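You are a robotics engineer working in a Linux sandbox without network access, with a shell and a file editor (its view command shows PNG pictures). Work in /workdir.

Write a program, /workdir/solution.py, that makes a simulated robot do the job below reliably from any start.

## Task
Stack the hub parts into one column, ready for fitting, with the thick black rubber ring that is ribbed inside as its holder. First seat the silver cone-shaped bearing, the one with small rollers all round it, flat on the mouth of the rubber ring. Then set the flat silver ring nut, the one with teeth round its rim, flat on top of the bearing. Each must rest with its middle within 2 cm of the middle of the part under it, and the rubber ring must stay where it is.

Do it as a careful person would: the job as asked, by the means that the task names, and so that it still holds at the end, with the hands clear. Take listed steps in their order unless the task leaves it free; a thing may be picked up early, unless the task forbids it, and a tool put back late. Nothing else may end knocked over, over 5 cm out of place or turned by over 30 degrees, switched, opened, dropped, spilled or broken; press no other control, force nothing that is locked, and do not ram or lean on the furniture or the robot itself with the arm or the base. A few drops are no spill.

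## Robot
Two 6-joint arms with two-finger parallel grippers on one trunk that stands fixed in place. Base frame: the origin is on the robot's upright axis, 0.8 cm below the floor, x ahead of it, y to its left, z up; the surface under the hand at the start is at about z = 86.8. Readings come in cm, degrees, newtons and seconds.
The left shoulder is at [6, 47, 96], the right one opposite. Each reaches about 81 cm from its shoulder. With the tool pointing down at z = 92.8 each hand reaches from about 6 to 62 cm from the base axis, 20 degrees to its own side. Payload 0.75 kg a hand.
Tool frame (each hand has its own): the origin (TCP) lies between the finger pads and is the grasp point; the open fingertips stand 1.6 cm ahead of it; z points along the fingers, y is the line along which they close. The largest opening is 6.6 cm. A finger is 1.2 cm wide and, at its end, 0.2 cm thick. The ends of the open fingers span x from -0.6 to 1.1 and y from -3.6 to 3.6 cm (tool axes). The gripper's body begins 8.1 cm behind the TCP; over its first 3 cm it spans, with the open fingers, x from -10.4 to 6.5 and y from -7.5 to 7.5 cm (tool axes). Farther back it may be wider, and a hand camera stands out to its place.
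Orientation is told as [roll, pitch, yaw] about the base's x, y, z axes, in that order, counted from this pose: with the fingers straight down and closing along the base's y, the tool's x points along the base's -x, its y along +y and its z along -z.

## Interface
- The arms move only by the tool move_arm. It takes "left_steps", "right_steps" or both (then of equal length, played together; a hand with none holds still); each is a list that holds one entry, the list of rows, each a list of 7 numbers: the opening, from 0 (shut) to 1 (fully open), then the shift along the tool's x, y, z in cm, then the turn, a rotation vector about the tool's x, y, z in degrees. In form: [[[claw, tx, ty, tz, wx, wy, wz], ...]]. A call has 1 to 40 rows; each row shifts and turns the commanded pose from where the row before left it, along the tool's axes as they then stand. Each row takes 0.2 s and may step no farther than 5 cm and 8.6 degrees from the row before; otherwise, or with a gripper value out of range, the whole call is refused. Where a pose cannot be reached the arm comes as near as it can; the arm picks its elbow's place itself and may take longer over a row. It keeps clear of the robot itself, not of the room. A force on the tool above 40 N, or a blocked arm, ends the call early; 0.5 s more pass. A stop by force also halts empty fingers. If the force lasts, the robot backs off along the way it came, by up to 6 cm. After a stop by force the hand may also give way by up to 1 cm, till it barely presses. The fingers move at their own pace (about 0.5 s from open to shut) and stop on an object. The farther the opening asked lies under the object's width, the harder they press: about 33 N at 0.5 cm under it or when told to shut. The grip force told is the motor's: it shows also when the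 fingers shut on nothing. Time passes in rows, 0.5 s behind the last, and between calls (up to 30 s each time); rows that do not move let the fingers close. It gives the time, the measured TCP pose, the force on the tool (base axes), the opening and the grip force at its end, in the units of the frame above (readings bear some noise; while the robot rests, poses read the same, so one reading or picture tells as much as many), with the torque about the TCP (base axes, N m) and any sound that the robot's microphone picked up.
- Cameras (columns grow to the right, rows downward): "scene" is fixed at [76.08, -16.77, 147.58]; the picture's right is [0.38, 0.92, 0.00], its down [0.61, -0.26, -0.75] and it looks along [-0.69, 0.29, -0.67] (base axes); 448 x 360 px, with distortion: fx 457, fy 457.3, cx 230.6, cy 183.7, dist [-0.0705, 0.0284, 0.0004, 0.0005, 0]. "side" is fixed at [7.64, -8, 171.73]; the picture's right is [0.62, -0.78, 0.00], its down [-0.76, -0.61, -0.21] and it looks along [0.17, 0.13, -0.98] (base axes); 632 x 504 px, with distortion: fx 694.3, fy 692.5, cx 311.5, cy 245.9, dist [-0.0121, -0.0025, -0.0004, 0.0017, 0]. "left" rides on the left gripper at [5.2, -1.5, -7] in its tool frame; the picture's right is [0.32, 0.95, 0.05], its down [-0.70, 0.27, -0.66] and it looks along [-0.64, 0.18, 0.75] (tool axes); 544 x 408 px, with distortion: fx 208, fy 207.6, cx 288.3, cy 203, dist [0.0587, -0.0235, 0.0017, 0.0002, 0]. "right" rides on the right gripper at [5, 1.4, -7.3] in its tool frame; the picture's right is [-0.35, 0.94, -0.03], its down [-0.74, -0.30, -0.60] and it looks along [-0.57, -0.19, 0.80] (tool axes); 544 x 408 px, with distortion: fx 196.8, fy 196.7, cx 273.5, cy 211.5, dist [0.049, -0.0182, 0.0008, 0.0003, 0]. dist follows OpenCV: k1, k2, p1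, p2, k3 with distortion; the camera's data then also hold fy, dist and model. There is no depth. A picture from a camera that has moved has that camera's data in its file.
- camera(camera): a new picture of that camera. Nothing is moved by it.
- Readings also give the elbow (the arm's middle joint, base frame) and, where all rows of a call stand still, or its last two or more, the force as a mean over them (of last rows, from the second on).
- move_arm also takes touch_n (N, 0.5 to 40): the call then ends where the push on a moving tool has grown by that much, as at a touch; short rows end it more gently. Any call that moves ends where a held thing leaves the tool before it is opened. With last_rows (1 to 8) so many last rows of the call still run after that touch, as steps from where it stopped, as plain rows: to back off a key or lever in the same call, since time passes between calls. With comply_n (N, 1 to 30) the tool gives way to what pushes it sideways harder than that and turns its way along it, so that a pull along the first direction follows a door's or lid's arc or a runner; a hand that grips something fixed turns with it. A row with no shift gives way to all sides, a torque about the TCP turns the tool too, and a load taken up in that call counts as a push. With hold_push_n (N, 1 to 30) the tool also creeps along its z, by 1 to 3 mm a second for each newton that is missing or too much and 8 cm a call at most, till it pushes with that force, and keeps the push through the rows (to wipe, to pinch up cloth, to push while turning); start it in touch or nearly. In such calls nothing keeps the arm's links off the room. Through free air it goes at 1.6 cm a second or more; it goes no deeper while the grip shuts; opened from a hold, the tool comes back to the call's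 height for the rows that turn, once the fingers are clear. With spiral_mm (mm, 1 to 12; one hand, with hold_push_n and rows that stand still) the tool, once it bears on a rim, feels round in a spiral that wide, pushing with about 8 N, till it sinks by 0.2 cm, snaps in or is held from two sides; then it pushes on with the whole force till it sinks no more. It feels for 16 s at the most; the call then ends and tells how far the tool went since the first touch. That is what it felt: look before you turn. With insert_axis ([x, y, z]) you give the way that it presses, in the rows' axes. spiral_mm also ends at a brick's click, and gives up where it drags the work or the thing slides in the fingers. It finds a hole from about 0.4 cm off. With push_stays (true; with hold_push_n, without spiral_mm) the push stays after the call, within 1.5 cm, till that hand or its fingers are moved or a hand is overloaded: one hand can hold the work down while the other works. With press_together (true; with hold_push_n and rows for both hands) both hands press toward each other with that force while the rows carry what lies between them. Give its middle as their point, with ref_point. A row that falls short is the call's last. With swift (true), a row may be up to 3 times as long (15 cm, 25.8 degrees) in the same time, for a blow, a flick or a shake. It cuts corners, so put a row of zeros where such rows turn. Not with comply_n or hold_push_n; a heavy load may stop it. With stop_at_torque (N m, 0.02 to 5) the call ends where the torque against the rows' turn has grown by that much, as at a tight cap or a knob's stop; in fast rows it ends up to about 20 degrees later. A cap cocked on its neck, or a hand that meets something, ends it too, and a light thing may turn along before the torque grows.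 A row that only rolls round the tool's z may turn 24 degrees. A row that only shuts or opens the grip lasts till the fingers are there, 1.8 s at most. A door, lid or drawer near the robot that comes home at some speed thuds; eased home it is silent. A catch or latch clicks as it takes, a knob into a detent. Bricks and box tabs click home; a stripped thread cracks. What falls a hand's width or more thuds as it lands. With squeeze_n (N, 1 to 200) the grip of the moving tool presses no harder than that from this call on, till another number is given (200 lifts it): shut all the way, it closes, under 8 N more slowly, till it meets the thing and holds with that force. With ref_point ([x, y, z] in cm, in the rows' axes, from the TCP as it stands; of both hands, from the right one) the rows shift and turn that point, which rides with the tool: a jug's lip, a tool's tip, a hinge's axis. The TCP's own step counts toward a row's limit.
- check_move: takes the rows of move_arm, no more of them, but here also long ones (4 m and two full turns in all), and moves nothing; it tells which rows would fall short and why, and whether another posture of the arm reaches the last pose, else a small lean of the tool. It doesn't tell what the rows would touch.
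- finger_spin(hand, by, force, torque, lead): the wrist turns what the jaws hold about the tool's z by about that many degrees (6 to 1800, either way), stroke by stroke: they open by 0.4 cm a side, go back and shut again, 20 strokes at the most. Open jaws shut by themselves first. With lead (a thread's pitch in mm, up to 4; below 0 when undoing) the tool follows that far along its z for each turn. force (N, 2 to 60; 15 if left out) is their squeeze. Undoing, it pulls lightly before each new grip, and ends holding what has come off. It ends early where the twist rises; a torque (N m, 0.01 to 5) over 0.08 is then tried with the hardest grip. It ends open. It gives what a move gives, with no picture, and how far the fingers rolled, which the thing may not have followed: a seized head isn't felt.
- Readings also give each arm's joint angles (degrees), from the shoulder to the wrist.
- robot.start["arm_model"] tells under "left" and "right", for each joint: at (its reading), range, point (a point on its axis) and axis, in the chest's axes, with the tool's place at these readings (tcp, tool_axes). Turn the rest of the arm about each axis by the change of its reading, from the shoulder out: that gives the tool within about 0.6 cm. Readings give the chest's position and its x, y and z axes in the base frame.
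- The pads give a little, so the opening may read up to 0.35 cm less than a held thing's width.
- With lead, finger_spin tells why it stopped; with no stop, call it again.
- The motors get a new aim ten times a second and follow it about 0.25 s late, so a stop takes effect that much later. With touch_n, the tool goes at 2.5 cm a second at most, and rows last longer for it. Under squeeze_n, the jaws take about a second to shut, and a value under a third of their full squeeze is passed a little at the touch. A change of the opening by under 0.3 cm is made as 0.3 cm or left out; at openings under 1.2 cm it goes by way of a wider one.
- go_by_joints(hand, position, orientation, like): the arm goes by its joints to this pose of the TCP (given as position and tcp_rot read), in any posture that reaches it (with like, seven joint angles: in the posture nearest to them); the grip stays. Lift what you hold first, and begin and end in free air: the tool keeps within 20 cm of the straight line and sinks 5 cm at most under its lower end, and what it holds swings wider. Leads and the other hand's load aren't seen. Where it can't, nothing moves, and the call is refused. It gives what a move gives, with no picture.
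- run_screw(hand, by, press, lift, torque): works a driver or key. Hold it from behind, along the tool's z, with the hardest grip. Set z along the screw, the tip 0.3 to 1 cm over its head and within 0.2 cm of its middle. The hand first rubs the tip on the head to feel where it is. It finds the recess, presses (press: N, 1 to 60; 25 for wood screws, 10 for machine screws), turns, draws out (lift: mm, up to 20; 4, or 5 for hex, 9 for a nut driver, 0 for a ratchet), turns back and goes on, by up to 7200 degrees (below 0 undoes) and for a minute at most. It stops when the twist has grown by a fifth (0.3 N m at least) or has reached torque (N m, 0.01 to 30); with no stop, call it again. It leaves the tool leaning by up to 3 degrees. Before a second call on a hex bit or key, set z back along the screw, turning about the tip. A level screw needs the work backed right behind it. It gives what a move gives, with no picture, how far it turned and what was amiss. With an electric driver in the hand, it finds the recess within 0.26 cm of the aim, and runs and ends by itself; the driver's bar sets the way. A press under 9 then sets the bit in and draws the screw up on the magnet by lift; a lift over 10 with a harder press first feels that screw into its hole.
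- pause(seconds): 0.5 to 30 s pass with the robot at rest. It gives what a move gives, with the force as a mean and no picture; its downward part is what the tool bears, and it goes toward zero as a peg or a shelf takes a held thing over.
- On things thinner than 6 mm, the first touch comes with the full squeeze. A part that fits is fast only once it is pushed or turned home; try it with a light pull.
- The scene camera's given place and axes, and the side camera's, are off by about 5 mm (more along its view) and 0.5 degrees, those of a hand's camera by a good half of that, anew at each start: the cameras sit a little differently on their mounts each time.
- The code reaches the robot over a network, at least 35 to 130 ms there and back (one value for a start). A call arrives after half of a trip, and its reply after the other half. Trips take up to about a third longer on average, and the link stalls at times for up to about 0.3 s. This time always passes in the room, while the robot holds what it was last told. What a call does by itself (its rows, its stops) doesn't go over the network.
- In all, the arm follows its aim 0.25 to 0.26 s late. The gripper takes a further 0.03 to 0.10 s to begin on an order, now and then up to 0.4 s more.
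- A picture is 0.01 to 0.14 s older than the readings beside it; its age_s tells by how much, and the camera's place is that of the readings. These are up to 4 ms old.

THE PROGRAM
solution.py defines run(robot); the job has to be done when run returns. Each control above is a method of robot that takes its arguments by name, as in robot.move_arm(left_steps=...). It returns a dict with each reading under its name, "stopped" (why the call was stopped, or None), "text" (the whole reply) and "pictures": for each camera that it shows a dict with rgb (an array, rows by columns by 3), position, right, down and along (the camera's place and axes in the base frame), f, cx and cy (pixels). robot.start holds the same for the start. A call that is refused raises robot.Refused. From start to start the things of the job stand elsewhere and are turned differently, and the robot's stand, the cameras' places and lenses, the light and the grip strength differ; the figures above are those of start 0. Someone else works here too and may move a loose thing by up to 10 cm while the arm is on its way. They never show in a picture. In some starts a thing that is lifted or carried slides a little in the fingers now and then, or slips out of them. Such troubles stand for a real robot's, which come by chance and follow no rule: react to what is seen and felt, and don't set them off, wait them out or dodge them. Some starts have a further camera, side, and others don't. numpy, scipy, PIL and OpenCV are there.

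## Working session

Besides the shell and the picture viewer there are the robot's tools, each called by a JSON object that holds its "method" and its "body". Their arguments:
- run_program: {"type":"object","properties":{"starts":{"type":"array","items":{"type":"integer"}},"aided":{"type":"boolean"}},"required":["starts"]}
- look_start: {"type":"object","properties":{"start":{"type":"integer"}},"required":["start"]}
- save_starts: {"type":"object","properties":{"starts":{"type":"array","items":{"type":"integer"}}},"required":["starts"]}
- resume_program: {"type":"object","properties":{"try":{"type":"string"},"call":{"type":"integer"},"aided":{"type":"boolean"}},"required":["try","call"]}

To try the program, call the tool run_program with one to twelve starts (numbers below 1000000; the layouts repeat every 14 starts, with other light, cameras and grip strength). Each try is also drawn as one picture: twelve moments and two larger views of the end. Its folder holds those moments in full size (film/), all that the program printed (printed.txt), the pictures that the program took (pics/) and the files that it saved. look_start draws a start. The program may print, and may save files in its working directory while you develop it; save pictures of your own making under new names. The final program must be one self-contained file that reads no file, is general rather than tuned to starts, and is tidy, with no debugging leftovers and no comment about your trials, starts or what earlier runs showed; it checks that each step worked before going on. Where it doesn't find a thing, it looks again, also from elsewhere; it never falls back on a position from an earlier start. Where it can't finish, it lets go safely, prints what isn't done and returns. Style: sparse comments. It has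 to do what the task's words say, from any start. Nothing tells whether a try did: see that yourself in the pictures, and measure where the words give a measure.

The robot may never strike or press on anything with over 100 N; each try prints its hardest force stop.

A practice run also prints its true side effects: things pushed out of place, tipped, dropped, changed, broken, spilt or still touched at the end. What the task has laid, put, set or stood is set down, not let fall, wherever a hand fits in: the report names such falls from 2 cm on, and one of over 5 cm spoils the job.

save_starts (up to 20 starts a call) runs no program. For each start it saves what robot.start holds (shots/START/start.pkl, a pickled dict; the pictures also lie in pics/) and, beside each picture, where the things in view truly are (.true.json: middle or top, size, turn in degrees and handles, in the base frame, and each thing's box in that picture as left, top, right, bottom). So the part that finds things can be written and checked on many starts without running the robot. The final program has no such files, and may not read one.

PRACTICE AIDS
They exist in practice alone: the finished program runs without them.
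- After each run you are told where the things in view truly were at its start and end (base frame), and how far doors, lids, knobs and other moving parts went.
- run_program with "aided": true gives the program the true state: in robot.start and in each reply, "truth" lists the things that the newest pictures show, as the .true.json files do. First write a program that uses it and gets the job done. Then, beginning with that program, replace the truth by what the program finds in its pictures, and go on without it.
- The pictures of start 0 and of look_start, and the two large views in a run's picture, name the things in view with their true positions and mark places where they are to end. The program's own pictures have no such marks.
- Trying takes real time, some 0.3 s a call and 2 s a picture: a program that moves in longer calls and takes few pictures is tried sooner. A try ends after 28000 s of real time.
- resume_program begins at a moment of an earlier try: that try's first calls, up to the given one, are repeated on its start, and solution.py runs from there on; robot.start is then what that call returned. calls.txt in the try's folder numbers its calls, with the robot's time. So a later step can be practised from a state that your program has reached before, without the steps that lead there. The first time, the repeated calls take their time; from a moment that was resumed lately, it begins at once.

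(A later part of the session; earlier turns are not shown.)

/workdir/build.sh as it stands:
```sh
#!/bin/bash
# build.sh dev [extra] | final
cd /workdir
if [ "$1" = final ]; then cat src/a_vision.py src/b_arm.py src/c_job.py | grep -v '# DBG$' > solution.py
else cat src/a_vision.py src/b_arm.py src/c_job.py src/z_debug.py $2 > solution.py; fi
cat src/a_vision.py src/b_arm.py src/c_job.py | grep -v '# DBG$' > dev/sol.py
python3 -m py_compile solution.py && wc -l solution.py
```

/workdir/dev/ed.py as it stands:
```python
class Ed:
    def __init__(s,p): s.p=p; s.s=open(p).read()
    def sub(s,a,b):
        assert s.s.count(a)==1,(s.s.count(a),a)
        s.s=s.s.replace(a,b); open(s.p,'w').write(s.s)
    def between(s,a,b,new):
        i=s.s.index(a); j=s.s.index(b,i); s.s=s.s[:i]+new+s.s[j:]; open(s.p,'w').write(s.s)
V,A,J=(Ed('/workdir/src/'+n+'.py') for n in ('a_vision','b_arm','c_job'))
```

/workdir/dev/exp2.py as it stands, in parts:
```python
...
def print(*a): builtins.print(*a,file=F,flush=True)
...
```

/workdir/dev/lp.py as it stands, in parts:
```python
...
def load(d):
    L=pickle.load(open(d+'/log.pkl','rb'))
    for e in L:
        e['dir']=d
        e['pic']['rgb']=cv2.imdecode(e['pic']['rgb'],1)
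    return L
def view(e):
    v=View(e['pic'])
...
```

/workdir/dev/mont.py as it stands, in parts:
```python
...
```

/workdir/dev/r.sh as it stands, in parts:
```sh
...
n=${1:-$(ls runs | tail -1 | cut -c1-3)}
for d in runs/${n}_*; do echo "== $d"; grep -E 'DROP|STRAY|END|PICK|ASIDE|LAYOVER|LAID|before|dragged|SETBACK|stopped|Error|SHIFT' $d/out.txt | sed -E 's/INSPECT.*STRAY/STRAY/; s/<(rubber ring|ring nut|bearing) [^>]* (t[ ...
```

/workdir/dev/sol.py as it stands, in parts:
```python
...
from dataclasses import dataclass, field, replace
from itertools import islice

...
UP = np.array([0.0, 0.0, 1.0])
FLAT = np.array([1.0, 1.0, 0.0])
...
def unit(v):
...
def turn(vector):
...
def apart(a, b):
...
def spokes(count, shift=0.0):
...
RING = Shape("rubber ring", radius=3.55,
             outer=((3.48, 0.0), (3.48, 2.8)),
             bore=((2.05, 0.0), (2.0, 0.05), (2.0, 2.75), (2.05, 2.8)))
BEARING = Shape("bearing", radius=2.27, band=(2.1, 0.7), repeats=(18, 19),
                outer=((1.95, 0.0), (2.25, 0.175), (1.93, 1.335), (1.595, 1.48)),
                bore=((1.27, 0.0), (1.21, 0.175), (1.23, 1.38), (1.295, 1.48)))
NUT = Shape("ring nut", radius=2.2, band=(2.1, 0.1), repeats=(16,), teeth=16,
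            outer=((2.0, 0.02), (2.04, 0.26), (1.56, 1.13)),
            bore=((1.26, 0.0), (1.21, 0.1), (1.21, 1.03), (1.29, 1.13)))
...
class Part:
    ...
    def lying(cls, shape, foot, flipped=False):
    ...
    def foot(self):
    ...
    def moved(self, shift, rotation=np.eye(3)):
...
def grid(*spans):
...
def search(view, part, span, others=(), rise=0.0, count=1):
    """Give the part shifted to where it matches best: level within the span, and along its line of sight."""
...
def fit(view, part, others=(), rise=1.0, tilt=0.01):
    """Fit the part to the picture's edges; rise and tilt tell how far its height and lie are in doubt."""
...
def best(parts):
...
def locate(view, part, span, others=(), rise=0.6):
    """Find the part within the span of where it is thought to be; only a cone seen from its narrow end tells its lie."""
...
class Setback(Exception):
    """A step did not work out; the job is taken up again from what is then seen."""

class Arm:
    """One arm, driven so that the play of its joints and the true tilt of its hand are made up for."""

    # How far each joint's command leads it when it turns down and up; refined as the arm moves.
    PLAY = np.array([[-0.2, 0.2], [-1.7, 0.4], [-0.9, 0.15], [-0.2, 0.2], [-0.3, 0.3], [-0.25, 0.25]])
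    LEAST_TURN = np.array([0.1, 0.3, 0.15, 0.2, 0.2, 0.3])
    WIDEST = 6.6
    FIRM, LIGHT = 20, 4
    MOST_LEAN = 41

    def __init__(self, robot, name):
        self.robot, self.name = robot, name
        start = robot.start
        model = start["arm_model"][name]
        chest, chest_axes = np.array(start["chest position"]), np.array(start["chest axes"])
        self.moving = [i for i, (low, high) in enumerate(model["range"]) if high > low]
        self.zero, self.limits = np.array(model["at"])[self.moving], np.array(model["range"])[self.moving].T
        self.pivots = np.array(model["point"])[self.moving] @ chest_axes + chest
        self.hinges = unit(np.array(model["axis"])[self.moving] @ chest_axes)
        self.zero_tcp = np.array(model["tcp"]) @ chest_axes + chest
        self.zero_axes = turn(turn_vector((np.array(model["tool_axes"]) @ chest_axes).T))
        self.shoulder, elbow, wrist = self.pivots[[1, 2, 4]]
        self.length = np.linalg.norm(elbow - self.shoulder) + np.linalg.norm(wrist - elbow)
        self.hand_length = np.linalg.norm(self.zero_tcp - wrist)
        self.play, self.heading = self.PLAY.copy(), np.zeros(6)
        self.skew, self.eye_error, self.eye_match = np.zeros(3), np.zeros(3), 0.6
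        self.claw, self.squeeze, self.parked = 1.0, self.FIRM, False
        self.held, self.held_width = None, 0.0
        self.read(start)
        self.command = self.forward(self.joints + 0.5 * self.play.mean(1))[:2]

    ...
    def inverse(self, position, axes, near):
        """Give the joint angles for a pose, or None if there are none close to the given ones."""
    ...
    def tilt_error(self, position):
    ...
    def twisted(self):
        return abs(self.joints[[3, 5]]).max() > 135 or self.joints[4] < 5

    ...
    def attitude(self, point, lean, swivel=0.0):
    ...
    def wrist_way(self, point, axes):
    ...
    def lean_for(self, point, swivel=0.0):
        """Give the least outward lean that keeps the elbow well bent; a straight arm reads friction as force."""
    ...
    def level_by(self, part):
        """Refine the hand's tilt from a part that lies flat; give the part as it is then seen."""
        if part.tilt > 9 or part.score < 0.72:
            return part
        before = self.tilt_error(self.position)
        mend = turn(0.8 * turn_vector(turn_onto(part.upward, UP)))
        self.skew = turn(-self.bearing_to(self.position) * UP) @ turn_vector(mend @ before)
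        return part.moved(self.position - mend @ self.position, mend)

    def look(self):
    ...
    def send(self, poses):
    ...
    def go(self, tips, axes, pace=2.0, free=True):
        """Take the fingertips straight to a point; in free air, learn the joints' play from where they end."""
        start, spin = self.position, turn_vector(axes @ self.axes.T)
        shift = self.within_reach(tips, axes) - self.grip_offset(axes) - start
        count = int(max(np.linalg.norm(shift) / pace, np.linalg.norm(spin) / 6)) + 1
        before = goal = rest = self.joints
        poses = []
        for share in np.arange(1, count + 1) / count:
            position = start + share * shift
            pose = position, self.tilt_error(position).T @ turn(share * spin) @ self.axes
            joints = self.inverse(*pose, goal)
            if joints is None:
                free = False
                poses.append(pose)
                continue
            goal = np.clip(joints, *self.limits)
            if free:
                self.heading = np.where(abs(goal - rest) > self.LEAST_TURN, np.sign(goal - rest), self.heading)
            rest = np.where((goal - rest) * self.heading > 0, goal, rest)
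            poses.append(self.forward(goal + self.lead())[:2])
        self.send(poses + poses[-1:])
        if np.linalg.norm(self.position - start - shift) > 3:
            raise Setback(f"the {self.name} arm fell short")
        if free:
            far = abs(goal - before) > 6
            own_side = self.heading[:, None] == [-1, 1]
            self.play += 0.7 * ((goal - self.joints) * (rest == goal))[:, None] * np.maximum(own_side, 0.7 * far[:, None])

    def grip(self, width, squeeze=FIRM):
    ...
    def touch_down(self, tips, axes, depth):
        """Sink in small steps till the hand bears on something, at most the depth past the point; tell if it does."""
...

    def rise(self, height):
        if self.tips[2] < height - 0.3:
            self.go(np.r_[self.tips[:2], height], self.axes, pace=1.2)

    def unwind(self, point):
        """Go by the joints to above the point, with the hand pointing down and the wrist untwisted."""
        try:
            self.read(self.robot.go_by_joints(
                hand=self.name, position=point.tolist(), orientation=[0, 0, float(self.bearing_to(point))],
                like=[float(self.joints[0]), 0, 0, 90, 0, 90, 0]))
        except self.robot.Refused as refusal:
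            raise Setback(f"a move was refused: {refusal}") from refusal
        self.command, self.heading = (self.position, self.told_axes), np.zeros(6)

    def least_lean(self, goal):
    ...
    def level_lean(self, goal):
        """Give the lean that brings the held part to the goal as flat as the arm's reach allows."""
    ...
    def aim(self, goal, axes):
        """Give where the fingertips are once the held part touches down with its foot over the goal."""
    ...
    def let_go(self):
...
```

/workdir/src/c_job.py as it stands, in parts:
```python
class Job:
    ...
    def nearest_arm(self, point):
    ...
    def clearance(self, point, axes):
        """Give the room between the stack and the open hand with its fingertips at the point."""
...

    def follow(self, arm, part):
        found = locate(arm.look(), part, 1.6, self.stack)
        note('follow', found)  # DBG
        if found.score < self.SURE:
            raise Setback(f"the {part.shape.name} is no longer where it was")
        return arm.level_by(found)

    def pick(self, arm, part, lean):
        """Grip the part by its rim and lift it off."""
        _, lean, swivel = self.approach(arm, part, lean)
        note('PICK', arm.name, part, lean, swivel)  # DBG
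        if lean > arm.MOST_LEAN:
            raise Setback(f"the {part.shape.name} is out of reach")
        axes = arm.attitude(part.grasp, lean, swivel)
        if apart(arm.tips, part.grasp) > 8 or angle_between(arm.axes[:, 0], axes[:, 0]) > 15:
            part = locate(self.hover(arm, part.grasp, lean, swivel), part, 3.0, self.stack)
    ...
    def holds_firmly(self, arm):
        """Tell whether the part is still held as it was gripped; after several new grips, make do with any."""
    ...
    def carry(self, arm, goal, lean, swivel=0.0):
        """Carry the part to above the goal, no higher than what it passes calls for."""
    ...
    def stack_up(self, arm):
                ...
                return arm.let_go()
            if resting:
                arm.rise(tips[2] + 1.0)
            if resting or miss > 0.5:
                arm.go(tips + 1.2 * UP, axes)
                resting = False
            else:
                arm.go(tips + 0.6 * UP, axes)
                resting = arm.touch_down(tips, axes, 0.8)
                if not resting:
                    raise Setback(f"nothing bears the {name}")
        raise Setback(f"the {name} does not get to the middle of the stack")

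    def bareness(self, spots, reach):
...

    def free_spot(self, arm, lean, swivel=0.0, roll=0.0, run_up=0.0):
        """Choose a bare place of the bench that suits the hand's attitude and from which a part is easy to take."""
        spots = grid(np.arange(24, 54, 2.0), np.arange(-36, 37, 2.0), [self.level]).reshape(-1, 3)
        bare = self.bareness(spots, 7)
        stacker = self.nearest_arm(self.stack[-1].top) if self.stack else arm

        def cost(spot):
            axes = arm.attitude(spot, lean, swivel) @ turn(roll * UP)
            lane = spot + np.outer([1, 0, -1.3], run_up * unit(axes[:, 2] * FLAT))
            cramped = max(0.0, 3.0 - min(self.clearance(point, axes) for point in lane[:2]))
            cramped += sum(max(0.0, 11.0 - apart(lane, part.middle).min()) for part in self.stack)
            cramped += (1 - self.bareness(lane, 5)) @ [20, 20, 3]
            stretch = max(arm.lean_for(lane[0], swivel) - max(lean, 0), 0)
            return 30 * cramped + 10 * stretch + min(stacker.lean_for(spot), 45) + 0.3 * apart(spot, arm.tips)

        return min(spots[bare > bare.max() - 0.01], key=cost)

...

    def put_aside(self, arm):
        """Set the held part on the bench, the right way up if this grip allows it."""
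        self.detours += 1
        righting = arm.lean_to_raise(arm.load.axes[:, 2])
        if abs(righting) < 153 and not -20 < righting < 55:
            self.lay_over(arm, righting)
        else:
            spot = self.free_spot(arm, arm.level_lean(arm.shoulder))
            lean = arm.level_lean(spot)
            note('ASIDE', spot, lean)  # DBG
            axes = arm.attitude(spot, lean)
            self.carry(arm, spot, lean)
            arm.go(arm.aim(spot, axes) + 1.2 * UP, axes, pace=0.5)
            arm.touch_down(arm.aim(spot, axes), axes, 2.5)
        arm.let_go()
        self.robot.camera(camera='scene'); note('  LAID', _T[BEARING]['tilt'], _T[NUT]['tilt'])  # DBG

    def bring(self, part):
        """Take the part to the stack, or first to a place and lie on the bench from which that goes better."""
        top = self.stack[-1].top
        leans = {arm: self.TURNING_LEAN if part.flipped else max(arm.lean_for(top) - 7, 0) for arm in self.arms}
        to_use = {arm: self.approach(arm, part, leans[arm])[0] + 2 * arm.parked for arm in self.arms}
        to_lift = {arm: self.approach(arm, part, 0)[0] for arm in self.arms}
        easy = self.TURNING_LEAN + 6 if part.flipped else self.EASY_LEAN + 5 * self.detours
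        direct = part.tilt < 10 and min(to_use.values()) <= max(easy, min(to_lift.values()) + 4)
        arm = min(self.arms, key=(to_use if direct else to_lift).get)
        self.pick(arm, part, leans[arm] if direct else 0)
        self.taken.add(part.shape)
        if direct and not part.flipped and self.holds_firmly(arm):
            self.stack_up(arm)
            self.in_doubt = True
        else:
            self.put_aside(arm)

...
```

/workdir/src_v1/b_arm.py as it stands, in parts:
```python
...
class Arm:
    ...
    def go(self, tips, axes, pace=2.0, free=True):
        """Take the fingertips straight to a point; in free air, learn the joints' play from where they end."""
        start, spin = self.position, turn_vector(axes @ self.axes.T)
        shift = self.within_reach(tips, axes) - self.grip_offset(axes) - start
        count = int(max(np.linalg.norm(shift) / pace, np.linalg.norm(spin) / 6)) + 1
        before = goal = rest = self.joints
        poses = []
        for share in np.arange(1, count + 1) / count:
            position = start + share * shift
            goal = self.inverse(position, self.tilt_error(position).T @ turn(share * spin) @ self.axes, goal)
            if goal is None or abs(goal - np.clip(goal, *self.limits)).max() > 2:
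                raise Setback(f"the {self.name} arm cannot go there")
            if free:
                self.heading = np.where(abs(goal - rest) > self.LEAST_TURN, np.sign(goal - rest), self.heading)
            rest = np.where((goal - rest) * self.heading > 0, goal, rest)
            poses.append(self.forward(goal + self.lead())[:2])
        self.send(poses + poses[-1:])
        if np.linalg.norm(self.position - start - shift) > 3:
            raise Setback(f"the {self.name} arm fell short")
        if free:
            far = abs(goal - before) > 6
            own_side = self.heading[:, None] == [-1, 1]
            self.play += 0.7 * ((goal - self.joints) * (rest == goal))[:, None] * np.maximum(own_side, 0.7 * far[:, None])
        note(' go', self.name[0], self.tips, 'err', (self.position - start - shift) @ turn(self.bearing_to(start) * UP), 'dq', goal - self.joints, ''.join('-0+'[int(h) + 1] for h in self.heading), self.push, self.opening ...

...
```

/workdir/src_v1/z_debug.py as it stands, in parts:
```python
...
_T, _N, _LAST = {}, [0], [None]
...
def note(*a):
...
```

View /workdir/dev/p.png

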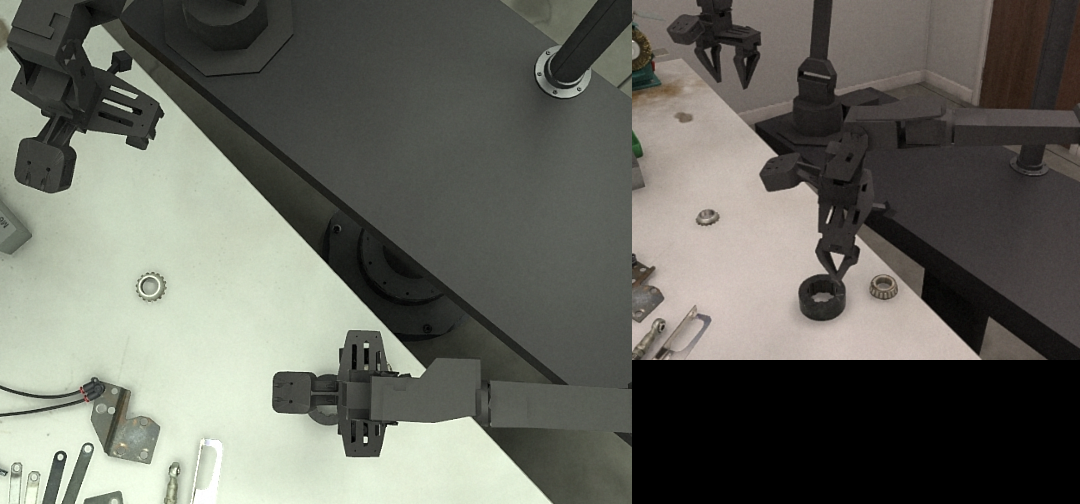

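```bash
cd /workdir && PYTHONPATH=dev python3 - <<'E'
from ed import *
A.sub('''class Arm:
    """One arm,''','''class Unreachable(Setback):
    """The arm's joints do not allow a move from their present posture."""


class Arm:
    """One arm,''')
A.between('''            pose = position, self.tilt_error(position).T''','''            if free:
                self.heading''','''            goal = self.inverse(position, self.tilt_error(position).T @ turn(share * spin) @ self.axes, goal)
            if goal is None or abs(goal - np.clip(goal, *self.limits)).max() > 1:
                self.hindered = True
                raise Unreachable(f"the {self.name} arm cannot go there")
''')
A.sub('''            raise Setback(f"the {self.name} arm fell short")''','''            self.hindered = True
            raise Setback(f"the {self.name} arm fell short")''')
A.sub('''        self.claw, self.squeeze, self.parked = 1.0, self.FIRM, False
''','''        self.claw, self.squeeze = 1.0, self.FIRM
        self.parked = self.hindered = False
''')
A.sub('''        return abs(self.joints[[3, 5]]).max() > 135 or self.joints[4] < 5''','''        return self.hindered or abs(self.joints[[3, 5]]).max() > 135 or self.joints[4] < 5''')
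A.between('''    def rise(self, height):''','''    def unwind''','''    def rise(self, height):
        lift = height - self.tips[2]
        if lift > 0.3:
            try:
                self.go(self.tips + lift * UP, self.axes, pace=1.2)
            except Unreachable:
                self.send([(self.position + lift * UP, self.told_axes)])

    def roll(self, angle):
        tips, axes = self.tips, self.axes
        for share in (0.5, 1.0):
            self.go(tips, axes @ turn(share * angle * UP))

''')
A.sub('''            raise Setback(f"a move was refused: {refusal}") from refusal
        self.command, self.heading = (self.position, self.told_axes), np.zeros(6)
''','''            raise Setback(f"a move was refused: {refusal}") from refusal
        self.command, self.heading, self.hindered = (self.position, self.told_axes), np.zeros(6), False
''')
J.between('''    def free_spot(''','''    def put_aside''','''    def free_spot(self, arm, lean, swivels=(0,), roll=0.0, run_up=0.0):
        """Choose a bare place of the bench from which a part is easy to take, and the hand's swivel for it."""
        spots = grid(np.arange(24, 54, 2.0), np.arange(-36, 37, 2.0), [self.level]).reshape(-1, 3)
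        bare = self.bareness(spots, 7)
        stacker = self.nearest_arm(self.stack[-1].top) if self.stack else arm

        def cost(choice):
            spot, swivel = choice
            axes = arm.attitude(spot, lean, swivel) @ turn(roll * UP)
            lane = spot + np.outer([1, 0, -1.3], run_up * unit(axes[:, 2] * FLAT))
            cramped = max(0.0, 3.0 - min(self.clearance(point, axes) for point in lane[:2]))
            cramped += sum(max(0.0, 10.0 - apart(lane, part.middle).min()) for part in self.stack)
            cramped += (1 - self.bareness(lane, 4)) @ [20, 20, 2]
            short = np.linalg.norm(arm.wrist_way(lane[0] + 3 * UP, axes)) - 0.92 * arm.length
            return 30 * cramped + 300 * max(short, 0) + min(stacker.lean_for(spot), 45) + 0.3 * apart(spot, arm.tips)

        return min(product(spots[bare > bare.max() - 0.01], swivels), key=cost)

    def lay_over(self, arm, righting):
        """Draw the held part's lower edge along the bench in a light grip, so that it swings onto its wide face."""
        lean, roll, run_up = min(abs(righting), 48), 180 * (righting < 0), 8.0
        spot, swivel = self.free_spot(arm, lean, (45, -45), roll, run_up)
        axes, eased = (arm.attitude(spot, angle, swivel) @ turn(roll * UP) for angle in (lean, min(lean, 42)))
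        touching, back = arm.aim(spot, axes), run_up * unit(axes[:, 2] * FLAT)
        note('LAYOVER', spot, lean, swivel, roll)  # DBG
        arm.rise(self.level + 4.0)
        self.carry(arm, spot + back, min(lean, 35), swivel)
        if roll:
            arm.go(spot + back + 5.0 * UP, arm.attitude(spot, min(lean, 40), swivel))
            arm.roll(roll * np.sign(swivel))
        arm.go(touching + back + 1.0 * UP, axes)
        self.robot.camera(camera='scene'); note('  before', arm.load, arm.joints)  # DBG
        arm.grip(0.0, arm.LIGHT)
        arm.go(touching + back / 2 - 0.3 * UP, axes, pace=0.4, free=False)
        arm.go(np.r_[touching[:2], max(touching[2] - 2.0, self.level - 0.8)], eased, pace=0.4, free=False)
        self.robot.camera(camera='scene'); note('  dragged', arm.load, arm.tips[2] - self.level, arm.push)  # DBG
        arm.let_go()
        if roll:
            arm.rise(self.level + 8.0)
            arm.roll(-roll * np.sign(swivel))

''')
J.between('''            self.lay_over(arm, righting)
''','''    def bring''','''            self.lay_over(arm, righting)
        else:
            spot, _ = self.free_spot(arm, arm.level_lean(arm.shoulder))
            lean = arm.level_lean(spot)
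            note('ASIDE', spot, lean)  # DBG
            axes = arm.attitude(spot, lean)
            self.carry(arm, spot, lean)
            arm.go(arm.aim(spot, axes) + 1.2 * UP, axes, pace=0.5)
            arm.touch_down(arm.aim(spot, axes), axes, 2.5)
            arm.let_go()
        self.robot.camera(camera='scene'); note('  LAID', _T[BEARING]['tilt'], _T[NUT]['tilt'])  # DBG

''')
V.sub('from itertools import islice','from itertools import islice, product')
E
grep -n "level_lean(arm.shoulder)" -B3 -A3 src/c_job.py; sed -n '/def free_spot/,/def put_aside/p' src_v1/c_job.py
```

```text
296-        if abs(righting) < 153 and not -20 < righting < 55:
297-            self.lay_over(arm, righting)
298-        else:
299:            spot, _ = self.free_spot(arm, arm.level_lean(arm.shoulder))
300-            lean = arm.level_lean(spot)
301-            note('ASIDE', spot, lean)  # DBG
302-            axes = arm.attitude(spot, lean)
```

```bash
cd /workdir && awk '$1>=160 && $1<=282' runs/023_start16/out.txt | grep -v ' go r' | sed -E 's/<(rubber ring|ring nut|bearing) /</' | cut -c1-170 | head -70
```

```text
160 ring <[40.81 4.37 87.6 ] tilt [-0. -0.] sc 0.82 d [-0.69 0.97 0.7 ] t0> None
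160 seat <[40.98 4.35 90.26] tilt [-0.4 0.6] sc 0.79 d [-0.53 0.96 0.6 ] t1> [0.16 -0.02 -0.14] 0.36
160 INSPECT 2 <[40.88 4.25 90.4 ] tilt [0. 0.] sc 0.00 d [-0.62 0.85 0.74] t1> [0.07 -0.12 0. ]
162 ring <[41.34 3.83 87.1 ] tilt [0. -0.] sc 0.91 d [-0.16 0.43 0.2 ] t0> None
162 seat <[41.4 3.95 89.68] tilt [0.7 2.3] sc 0.59 d [-0.09 0.58 0.02] t1> [0.05 0.12 -0.22] 0.34
162 INSPECT 2 <[41.4 3.73 89.9 ] tilt [0. 0.] sc 0.00 d [-0.1 0.33 0.24] t1> [0.06 -0.1 0. ]
164 ring <[40.32 4.96 87.56] tilt [-0. 0.] sc 0.91 d [-1.18 1.56 0.66] t0> None
164 seat <[40.49 4.87 90.19] tilt [-0.5 -0.7] sc 0.80 d [-1.02 1.46 0.53] t1> [0.16 -0.1 -0.17] 0.38
164 INSPECT 2 <[40.31 4.84 90.36] tilt [0. 0.] sc 0.00 d [-1.19 1.44 0.7 ] t1> [-0.02 -0.13 0. ]
166 leads ring nut ([43.5, -8.2], 0.91) ([43.5, -7.3], 0.76) ([43.5, -8.2], 0.67) ([43.5, -7.3], 0.61)
168 rec False <[44.27 -6.58 86.35] tilt [-5. -3.5] sc 0.70 d [2.71 -10.03 -3.32] t1> 0.102
168 rec True <[43.93 -6.87 86.79] tilt [-0. -0.] sc 0.40 d [2.43 -10.27 -2.87] t1> 0.145
168 rec False <[43.86 -6.96 87.28] tilt [-1.2 0.1] sc 0.90 d [-0.25 0.54 0.45] t0> 0.22
168 rec True <[43.73 -7.07 87.51] tilt [-0. -0.] sc 0.67 d [-0.37 0.43 0.68] t0> 0.003
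168 PICK right <[43.7 -6.95 87.25] tilt [0. 0.] sc 0.00 d [-0.4 0.55 0.42] t0> 19 60
172 follow <[43.96 -7.15 87.3 ] tilt [0.4 1.8] sc 0.92 d [-0.13 0.37 0.47] t0>
174 follow <[43.94 -6.96 87.28] tilt [0.6 0.6] sc 0.80 d [-0.15 0.55 0.44] t0>
176 follow <[43.99 -6.88 87.21] tilt [-0.1 -0.1] sc 0.70 d [-0.11 0.62 0.37] t0>
184 follow <[44.02 -7.35 87.59] tilt [-1.6 4.2] sc 0.72 d [-0.1 0.19 0.76] t0>
184 touched [0.48 0.21 -0.17] -0.58 skew [1.11 2.26 0.02]
186 follow <[44.03 -6.91 87.25] tilt [-0.2 -0.2] sc 0.79 d [-0.07 0.59 0.41] t0>
188 follow <[43.97 -6.9 87.21] tilt [0.1 -0. ] sc 0.68 d [-0.12 0.6 0.37] t0>
199 follow <[44.03 -7.39 87.58] tilt [-0.8 4.5] sc 0.69 d [-0.08 0.16 0.74] t0>
199 touched [0.47 0.12 -0.16] -0.53 skew [1.13 2.52 0.02]
201 follow <[44.03 -7. 87.28] tilt [0.3 0.5] sc 0.71 d [-0.06 0.5 0.45] t0>
203 follow <[43.97 -6.92 87.23] tilt [-0. 0.1] sc 0.69 d [-0.13 0.58 0.4 ] t0>
213 follow <[44. -7.41 87.59] tilt [-1.2 4.6] sc 0.72 d [-0.11 0.14 0.75] t0>
213 touched [0.51 -0. -0.18] -0.55 skew [4.34 0.53 0.11]
215 gripped -0.55 4.1 4.15
218 in hand <[43.78 -7.23 88.97] tilt [-0.9 0.6] sc 0.82 d [-0.13 0.37 0.73] t0> tool [0.72 0.03 1.21] [-20.04 0.58] 0.0
218 SET [40.88 4.25 91.88] 24.0
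221 in hand <[42.81 -4.32 90.67] tilt [-3.5 -4.7] sc 0.72 d [-1.12 0.73 1.04] t7> tool [0.82 0.03 1.22] [-17.49 -0.73] 0.0
224 in hand <[40.56 4.06 93.53] tilt [-1.8 -1.9] sc 0.82 d [-1.25 0.75 1.1 ] t5> tool [0.85 0.15 1.22] [-20.73 0.39] 0.0
224 ring <[40.56 5.02 87.7 ] tilt [0. -0.] sc 0.71 d [-0.94 1.62 0.8 ] t0> None
224 over [-0.07 -0.83 1.08] 1.17
226 in hand <[40.47 4.85 93.56] tilt [-2.6 -2.7] sc 0.82 d [-1.35 0.63 1.12] t6> tool [0.9 0.18 1.19] [-20.87 0.68] 0.0
226 ring <[40.52 5.06 87.53] tilt [0. -0.] sc 0.60 d [-0.98 1.66 0.63] t0> None
226 over [-0.12 -0.08 1.27] 1.1
235 SETBACK nothing bears the ring nut
237 ASIDE [44. -8. 86.76] 21.36346031880384
252 LAID 2 0
255 ring <[40.44 5.1 87.77] tilt [0. -0.] sc 0.66 d [-1.06 1.7 0.87] t0> None
255 seat <[40.71 4.91 90.22] tilt [0.5 -3.3] sc 0.68 d [-0.79 1.67 0.56] t2> [0.26 -0.2 -0.35] 0.36
255 INSPECT 2 <[40.45 4.63 90.57] tilt [0. 0.] sc 0.00 d [-1.05 1.43 0.91] t2> [0.01 -0.47 0. ]
258 ring <[40.81 4.9 87.39] tilt [0. -0.] sc 0.82 d [-0.69 1.5 0.49] t0> None
258 seat <[40.86 4.93 89.77] tilt [2.7 -2.4] sc 0.64 d [-0.6 1.7 0.11] t2> [0.05 0.04 -0.42] 0.36
258 INSPECT 2 <[40.88 4.52 90.19] tilt [0. 0.] sc 0.00 d [-0.62 1.32 0.53] t2> [0.07 -0.38 0. ]
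260 ring <[39.88 5.82 87.58] tilt [0. -0.] sc 0.67 d [-1.62 2.42 0.68] t0> None
260 seat <[40. 5.51 90.15] tilt [2.2 -4.2] sc 0.78 d [-1.47 2.25 0.48] t2> [0.12 -0.31 -0.24] 0.36
260 INSPECT 2 <[39.75 5.47 90.38] tilt [0. 0.] sc 0.00 d [-1.75 2.27 0.72] t2> [-0.13 -0.35 0. ]
262 leads ring nut ([44.8, -9.6], 0.92) ([44.8, -8.7], 0.81) ([44.8, -9.6], 0.74)
264 rec False <[45.38 -6.97 86.65] tilt [-4.5 -8.3] sc 0.76 d [3.82 -10.28 -3.02] t2> 0.075
264 rec True <[45.07 -7.35 87.05] tilt [-0. -0.] sc 0.33 d [3.57 -10.55 -2.61] t2> 0.09
264 rec False <[44.98 -7.36 87.56] tilt [-0.5 -5.3] sc 0.90 d [-0.42 1.38 0.72] t0> 0.21
264 rec True <[44.81 -7.61 87.9 ] tilt [-0. -0.] sc 0.65 d [-0.59 1.19 1.07] t0> 0.004
264 PICK right <[44.92 -8.07 87.28] tilt [0. 0.] sc 0.00 d [-0.48 0.73 0.45] t0> 19 -60
268 follow <[44.42 -7.28 87.37] tilt [0.2 -2.5] sc 0.65 d [-0.98 1.49 0.53] t0>
270 follow <[44.37 -7.25 87.39] tilt [0.9 -2.7] sc 0.54 d [-1.03 1.52 0.56] t0>
270 SETBACK the ring nut is no longer where it was
273 ring <[40.49 4.55 87.57] tilt [0. -0.] sc 0.83 d [-1.01 1.15 0.67] t0> None
273 seat <[40.7 4.35 90.22] tilt [0.3 1.5] sc 0.68 d [-0.79 1.17 0.56] t2> [0.21 -0.2 -0.15] 0.35
273 INSPECT 2 <[40.6 4.24 90.37] tilt [0. 0.] sc 0.00 d [-0.9 1.04 0.71] t2> [0.1 -0.31 0. ]
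275 ring <[40.98 4. 87.15] tilt [0. -0.] sc 0.83 d [-0.52 0.6 0.25] t0> None
275 seat <[41.04 4.15 89.55] tilt [2. 2.3] sc 0.60 d [-0.43 0.98 -0.11] t2> [0.06 0.14 -0.4 ] 0.34
275 INSPECT 2 <[41.05 3.76 89.95] tilt [0. 0.] sc 0.00 d [-0.45 0.56 0.29] t2> [0.07 -0.24 0. ]
277 ring <[40.01 5.14 87.5 ] tilt [0. -0.] sc 0.88 d [-1.49 1.74 0.6 ] t0> None
277 seat <[40.16 4.88 90.14] tilt [1.5 -0. ] sc 0.80 d [-1.32 1.68 0.48] t2> [0.15 -0.26 -0.16] 0.36
277 INSPECT 2 <[39.99 4.85 90.3 ] tilt [0. 0.] sc 0.00 d [-1.51 1.65 0.64] t2> [-0.01 -0.29 0. ]
279 leads ring nut ([44.8, -9.6], 0.91) ([44.8, -8.7], 0.81) ([44.8, -9.6], 0.73)
281 rec False <[45.32 -7.77 86.35] tilt [-3.6 -4.4] sc 0.69 d [3.77 -11.02 -3.31] t2> 0.078
```

```bash
cd /workdir && for d in runs/017_* runs/018_*; do echo $d; grep -v ' go [lr]' $d/out.txt | grep -E -B1 'touched|in hand|PICK' | grep -E 'follow|touched|in hand|PICK' | sed -E 's/<(rubber ring|ring nut|bearing) \[[^]]*\]//; s/ d \[[^]]*\]//; s/ tool.*//; s/touched.*skew/skew/; s/tilt //; s/sc [0-9.]+//' | head -14 | cut -d' ' -f2- | paste -sd'|' | tr -s ' ' | cut -c1-480; done
```

```text
runs/017_start40

runs/017_start41

runs/017_start42

runs/017_start43

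runs/017_start44

runs/017_start45

runs/018_start16
PICK left [0. 0.] t0> 5 0|follow [-0.3 -0. ] t0>|skew [-1.85 1.29 0.01]|in hand [-0. -0.] t0>|in hand [-3.6 3.9] t5>|PICK left [0. 0.] t0> 8 0|follow [0.3 0.1] t0>|skew [-1.86 1.38 0.01]|in hand [1. -0.] t0>|in hand [2.9 -0.8] t1>|in hand [2.1 0.1] t1>|PICK right [0. 0.] t0> 17 0|follow [-0. 0.] t0>|skew [-0.16 3.42 -0.02]
runs/018_start31
PICK left [0. 0.] t0> 3 0|follow [-0.5 0.3] t0>|skew [-0.9 3.98 -0. ]|in hand [-0.2 0.3] t0>|in hand [-3.6 4. ] t5>|PICK left [0. 0.] t0> 6 0|follow [-0.7 -0.1] t0>|skew [-1.64 4.24 -0.03]|in hand [0.2 -0.8] t1>|in hand [-0.1 -1.6] t2>|in hand [-0.6 -0.2] t2>|PICK right [0. 0.] t0> 23 0|follow [0.2 -0.2] t0>|skew [-0.02 0.31 0. ]
runs/018_start33
PICK left [0. 0.] t0> 0 0|follow [-0.3 0.1] t0>|skew [1. 1.87 -0.01]|in hand [0. -0.1] t1>|in hand [-1.1 1.2] t1>|PICK left [-0. -0.] t180> 0 -30|follow [0. -0.] t180>|skew [1. 1.86 -0.01]|in hand [0.7 -0.6] t179>|in hand [-1.3 1.1] t178>|in hand [-1.5 1.2] t178>|PICK right [0. 0.] t0> 14 -30|follow [0.1 0. ] t0>|skew [0.44 -3.26 -0.02]
runs/018_start34
PICK left [0. 0.] t0> 0 0|follow [-0.1 0.2] t0>|skew [-3.57 0.34 0.03]|in hand [-0.3 0. ] t0>|in hand [-0.3 0.1] t0>|PICK left [-0. -0.] t180> 0 0|follow [0. -0.] t180>|skew [-3.57 0.34 0.03]|in hand [0.2 -0. ] t180>|in hand [-0. -0.3] t180>|in hand [-0.2 -0.1] t180>|in hand [-0.4 0.1] t180>|PICK left [0. 0.] t0> 9 0|follow [-0.1 0.6] t0>
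runs/018_start35
PICK left [0. 0.] t0> 2 0|follow [-0.2 0.4] t0>|skew [0.18 0.19 -0. ]|in hand [0.4 -0. ] t0>|in hand [-2.8 4. ] t5>|PICK left [-0. -0.] t180> 2 0|follow [-0. -0.] t180>|skew [0.18 0.19 -0. ]|in hand [0.2 -0.6] t179>|in hand [-3.2 3.5] t175>|in hand [-3.3 3.5] t175>|PICK right [0. 0.] t0> 18 60|follow [-0.3 0.1] t0>|skew [0.52 0.03 0. ]
runs/018_start36
PICK left [0. 0.] t0> 0 0|follow [0. 0.2] t0>|skew [-0.59 -0.35 0. ]|in hand [-0.4 0.2] t0>|in hand [-0.1 0. ] t1>|PICK left [0. 0.] t0> 0 0|follow [0.1 0.5] t0>|skew [-0.12 -0.07 0. ]|in hand [0.3 -0.9] t0>|in hand [0. -0.6] t0>|in hand [-1.3 1. ] t1>|PICK right [0. 0.] t0> 0 0|follow [-0.2 -0.1] t0>|skew [-0.87 0.48 -0. ]grep: runs/017_start40/out.txt: No such file or directory
grep: runs/017_start41/out.txt: No such file or directory
grep: runs/017_start42/out.txt: No such file or directory
grep: runs/017_start43/out.txt: No such file or directory
grep: runs/017_start44/out.txt: No such file or directory
grep: runs/017_start45/out.txt: No such file or directory
```

```bash
cd /workdir && awk '($1>=224 && $1<=237) || ($1>=176 && $1<=184)' runs/023_start16/out.txt | grep ' go r' | sed -E 's/ dq \[[^]]*\]//' | cut -c1-120; grep eye runs/023_start16/out.txt | head -5; python3 dev/lp.py runs/023_start16:176,184,218,226,270
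```

```text
177 go r [43.97 -6.95 87.77] err [-0.06 -0.03 -0.14] +++--- 2.9 6.6
178 go r [43.95 -6.89 87.6 ] err [-0.03 0.03 -0.01] +++--- 5.2 6.6
179 go r [43.95 -6.89 87.48] err [-0.03 0.03 0.03] +++--- 4.9 6.6
180 go r [44.01 -6.83 87.3 ] err [0.05 0.02 0.01] +++--- 4.8 6.6
181 go r [44.06 -6.81 87.15] err [0.1 0. 0.02] +++--- 6.1 6.6
182 go r [44.05 -6.82 87.02] err [0.09 0. 0.05] +++--- 7.7 6.56
183 go r [44.07 -6.81 87.01] err [0.11 -0.01 0.2 ] +++--- 11.2 6.54
225 go r [40.76 4.97 93.08] err [-0.08 0.08 -0.1 ] ++-+-- 0.0 4.15
227 go r [40.74 4.99 92.06] err [-0.11 0.08 -0.36] ++++-- 4.7 4.15
228 go r [40.83 5.14 91.6 ] err [0.05 0.09 -0.29] ++++-- 11.2 4.15
229 go r [40.87 5.17 91.59] err [0.09 0.07 -0.14] ++++-- 11.8 4.15
230 go r [40.89 5.15 91.43] err [0.09 0.05 -0.14] ++++-- 6.6 4.15
231 go r [40.93 5.11 91.31] err [0.07 -0. -0.1 ] ++++-- 10.1 4.15
232 go r [40.93 5.1 91.2 ] err [0.06 -0.01 -0.05] ++++-- 8.8 4.15
233 go r [40.96 5.09 91.13] err [0.07 -0.04 0.04] ++++-- 5.4 4.15
234 go r [40.98 5.1 91.1 ] err [0.09 -0.05 0.17] ++++-- 4.3 4.15
235 go r [41. 5.11 90.96] err [0.11 -0.06 0.19] ++++-- 12.0 4.15
3 eye left [-0.09 -0.1 0.33] 1.0
81 eye right [0.02 0.18 0.06] 1.0
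```

View /workdir/dev/p.png

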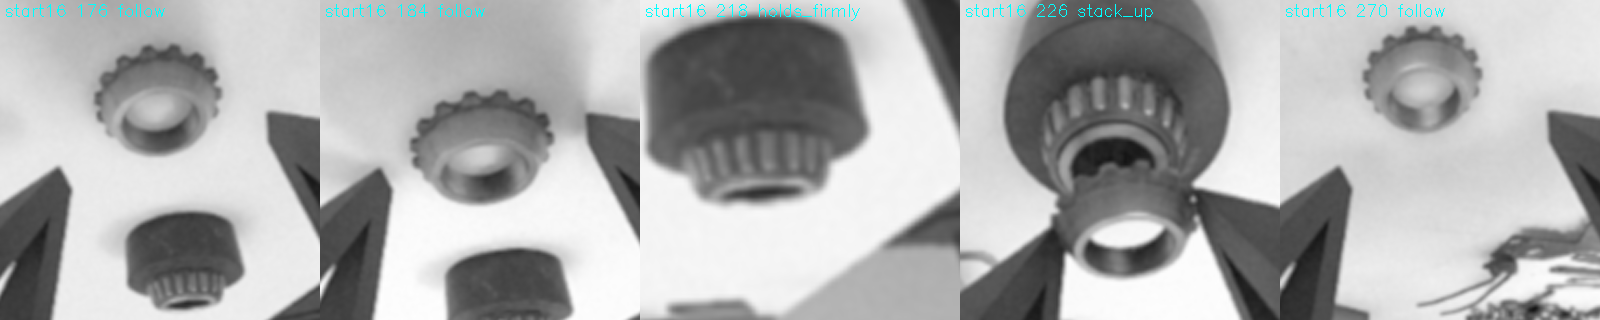

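```bash
cd /workdir && ./build.sh dev dev/sabotage.py && cat > dev/tfollow.py <<'E'
import glob,sys
sys.path.insert(0,'dev')
from lp import *
from multiprocessing import Pool
np.set_printoptions(precision=2,suppress=True,linewidth=200)
SH={s.name:s for s in (RING,BEARING,NUT)}
def one(d):
    try: L=load(d)
    except Exception: return []
    out=[]
    rng=np.random.default_rng(0)
    for e in L:
        if e['tags'][0]!='follow' or not e['truth']: continue
        v=view(e); st=[Part(SH[n],f,a) for n,f,a in e['stack']] if e['stack'] and len(e['stack'][0])==3 else []
        c=[(np.linalg.norm((np.array(t['centre'])-e['p'])[:2]),n,t) for n,t in e['truth'].items() if n!='rubber ring']
        r,n,t=min(c,key=lambda x:x[0])
        if r>3 or t['tilt']>3: continue
        s=SH[n]; g=Part.lying(s,np.array(t['centre'])-s.height/2*UP)
        a=locate(v,g,2.0,st,0.9)
        g=Part.lying(s,a.foot)
        b=best(fit(v,q,st,0.6,0.01) for q in [g]+search(v,g,1.0,st,0.6,2))
        w=spokes(12)[rng.integers(12)]
        far=[]
        for k in (3.2,4.5,7):
            q=locate(v,g.moved(k*w),1.6,st); far.append(q.score if apart(q.foot,a.foot)>0.7 else 0)
        out.append((d[5:],e['n'],n,round(e['p'][2]-a.foot[2],1),a.score,a.tilt,b.score,apart(a.foot,b.foot),*far))
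    return out
if __name__=='__main__':
    ds=[d for d in sorted(glob.glob('runs/0*')) if d[5:8]>='012']
    R=sum(Pool(8).map(one,ds),[])
    pickle.dump(R,open('dev/tfollow.pkl','wb'))
    for n in ('bearing','ring nut'):
        X=np.array([r[4:] for r in R if r[2]==n]); print(n,len(X)); print(np.percentile(X,[0,2,10,50,90,98,100],axis=0))
    for r in sorted(R,key=lambda r:r[4])[:16]: print(*r[:4],np.array(r[4:]))
E
nproc; time OMP_NUM_THREADS=1 python3 dev/tfollow.py
```

```text
1262 solution.py
2
bearing 262
[[ 0.33  0.02  0.64  0.    0.    0.08  0.  ]
 [ 0.77  0.06  0.76  0.    0.09  0.09  0.  ]
 [ 0.81  0.14  0.81  0.    0.12  0.11  0.02]
 [ 0.95  0.36  0.95  0.01  0.21  0.18  0.04]
 [ 0.97  0.7   0.97  0.02  0.33  0.27  0.19]
 [ 0.98  1.73  0.98  0.04  0.43  0.41  0.4 ]
 [ 0.99 10.32  0.99  1.02  0.55  0.64  0.57]]
ring nut 286
[[ 0.16  0.03  0.13  0.    0.1   0.    0.  ]
 [ 0.42  0.05  0.5   0.    0.11  0.11  0.02]
 [ 0.76  0.1   0.74  0.    0.13  0.13  0.03]
 [ 0.94  0.33  0.94  0.01  0.18  0.17  0.07]
 [ 0.97  1.1   0.97  0.02  0.28  0.26  0.26]
 [ 0.98  4.6   0.98  0.31  0.35  0.38  0.41]
 [ 0.99 15.97  1.    1.04  0.51  0.45  0.58]]
018_start31 124 ring nut 2.8 [0.16 3.52 0.14 0.31 0.51 0.24 0.27]
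018_start31 122 ring nut 2.2 [0.16 6.19 0.13 0.09 0.29 0.26 0.5 ]
018_start31 126 ring nut 1.6 [0.17 2.67 0.18 0.1  0.2  0.13 0.05]
018_start31 136 ring nut -2.8 [0.23 8.51 0.28 0.86 0.25 0.23 0.03]
014_start13 139 ring nut 1.4 [0.26 7.91 0.48 0.79 0.17 0.13 0.05]
014_start13 137 ring nut 2.6 [ 0.3  15.97  0.5   1.04  0.17  0.14  0.13]
016_start31 165 bearing 7.2 [ 0.33 10.32  0.64  1.02  0.3   0.25  0.1 ]
014_start13 135 ring nut 6.7 [0.47 5.73 0.44 0.01 0.11 0.11 0.04]
023_start16 270 ring nut 5.2 [0.54 2.77 0.5  0.06 0.17 0.15 0.07]
023_start16 268 ring nut 7.0 [0.65 2.52 0.63 0.03 0.17 0.15 0.08]
023_start16 188 ring nut 3.2 [0.67 0.06 0.67 0.   0.16 0.18 0.07]
015_start16 477 ring nut 1.8 [0.67 1.37 0.68 0.05 0.21 0.17 0.09]
015_start16 426 ring nut 1.8 [0.68 0.49 0.67 0.01 0.19 0.22 0.1 ]
023_start16 203 ring nut 3.5 [0.69 0.04 0.69 0.   0.12 0.17 0.44]
023_start16 199 ring nut 1.4 [0.69 4.58 0.63 0.33 0.24 0.19 0.07]
015_start22 115 ring nut 1.7 [0.69 0.43 0.7  0.02 0.2  0.17 0.04]
real	3m2.198s
user	5m50.085s
sys	0m4.197s
```

```bash
cd /workdir && PYTHONPATH=dev python3 - <<'E'
from ed import *
J.between('''    def follow(''','''    def pick(''','''    def follow(self, arm, part):
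        view = arm.look()
        found = locate(view, part, 1.6, self.stack)
        note('follow', found)  # DBG
        if found.score < 0.5:
            raise Setback(f"the {part.shape.name} is no longer where it was")
        if found.score < arm.CRISP and part.tilt < 9:
            return fit(view, Part.lying(part.shape, found.foot, part.flipped), self.stack, rise=0.6)
        return arm.level_by(found)

''')
A.sub('part.tilt > 9 or part.score < 0.72','part.tilt > 9 or part.score < self.CRISP')
A.sub('''    MOST_LEAN = 41
''','''    MOST_LEAN = 41
    # The score from which a fit's edges are crisp enough to tell a part's lie.
    CRISP = 0.77
''')
J.sub('arm.touch_down(tips, axes, 0.8)','arm.touch_down(tips, axes, 1.1)')
J.sub('''if direct and not part.flipped and self.holds_firmly(arm):''','''if direct and not part.flipped and self.holds_firmly(arm):''')
E
./build.sh dev dev/sabotage.py
```

```text
1267 solution.py
```

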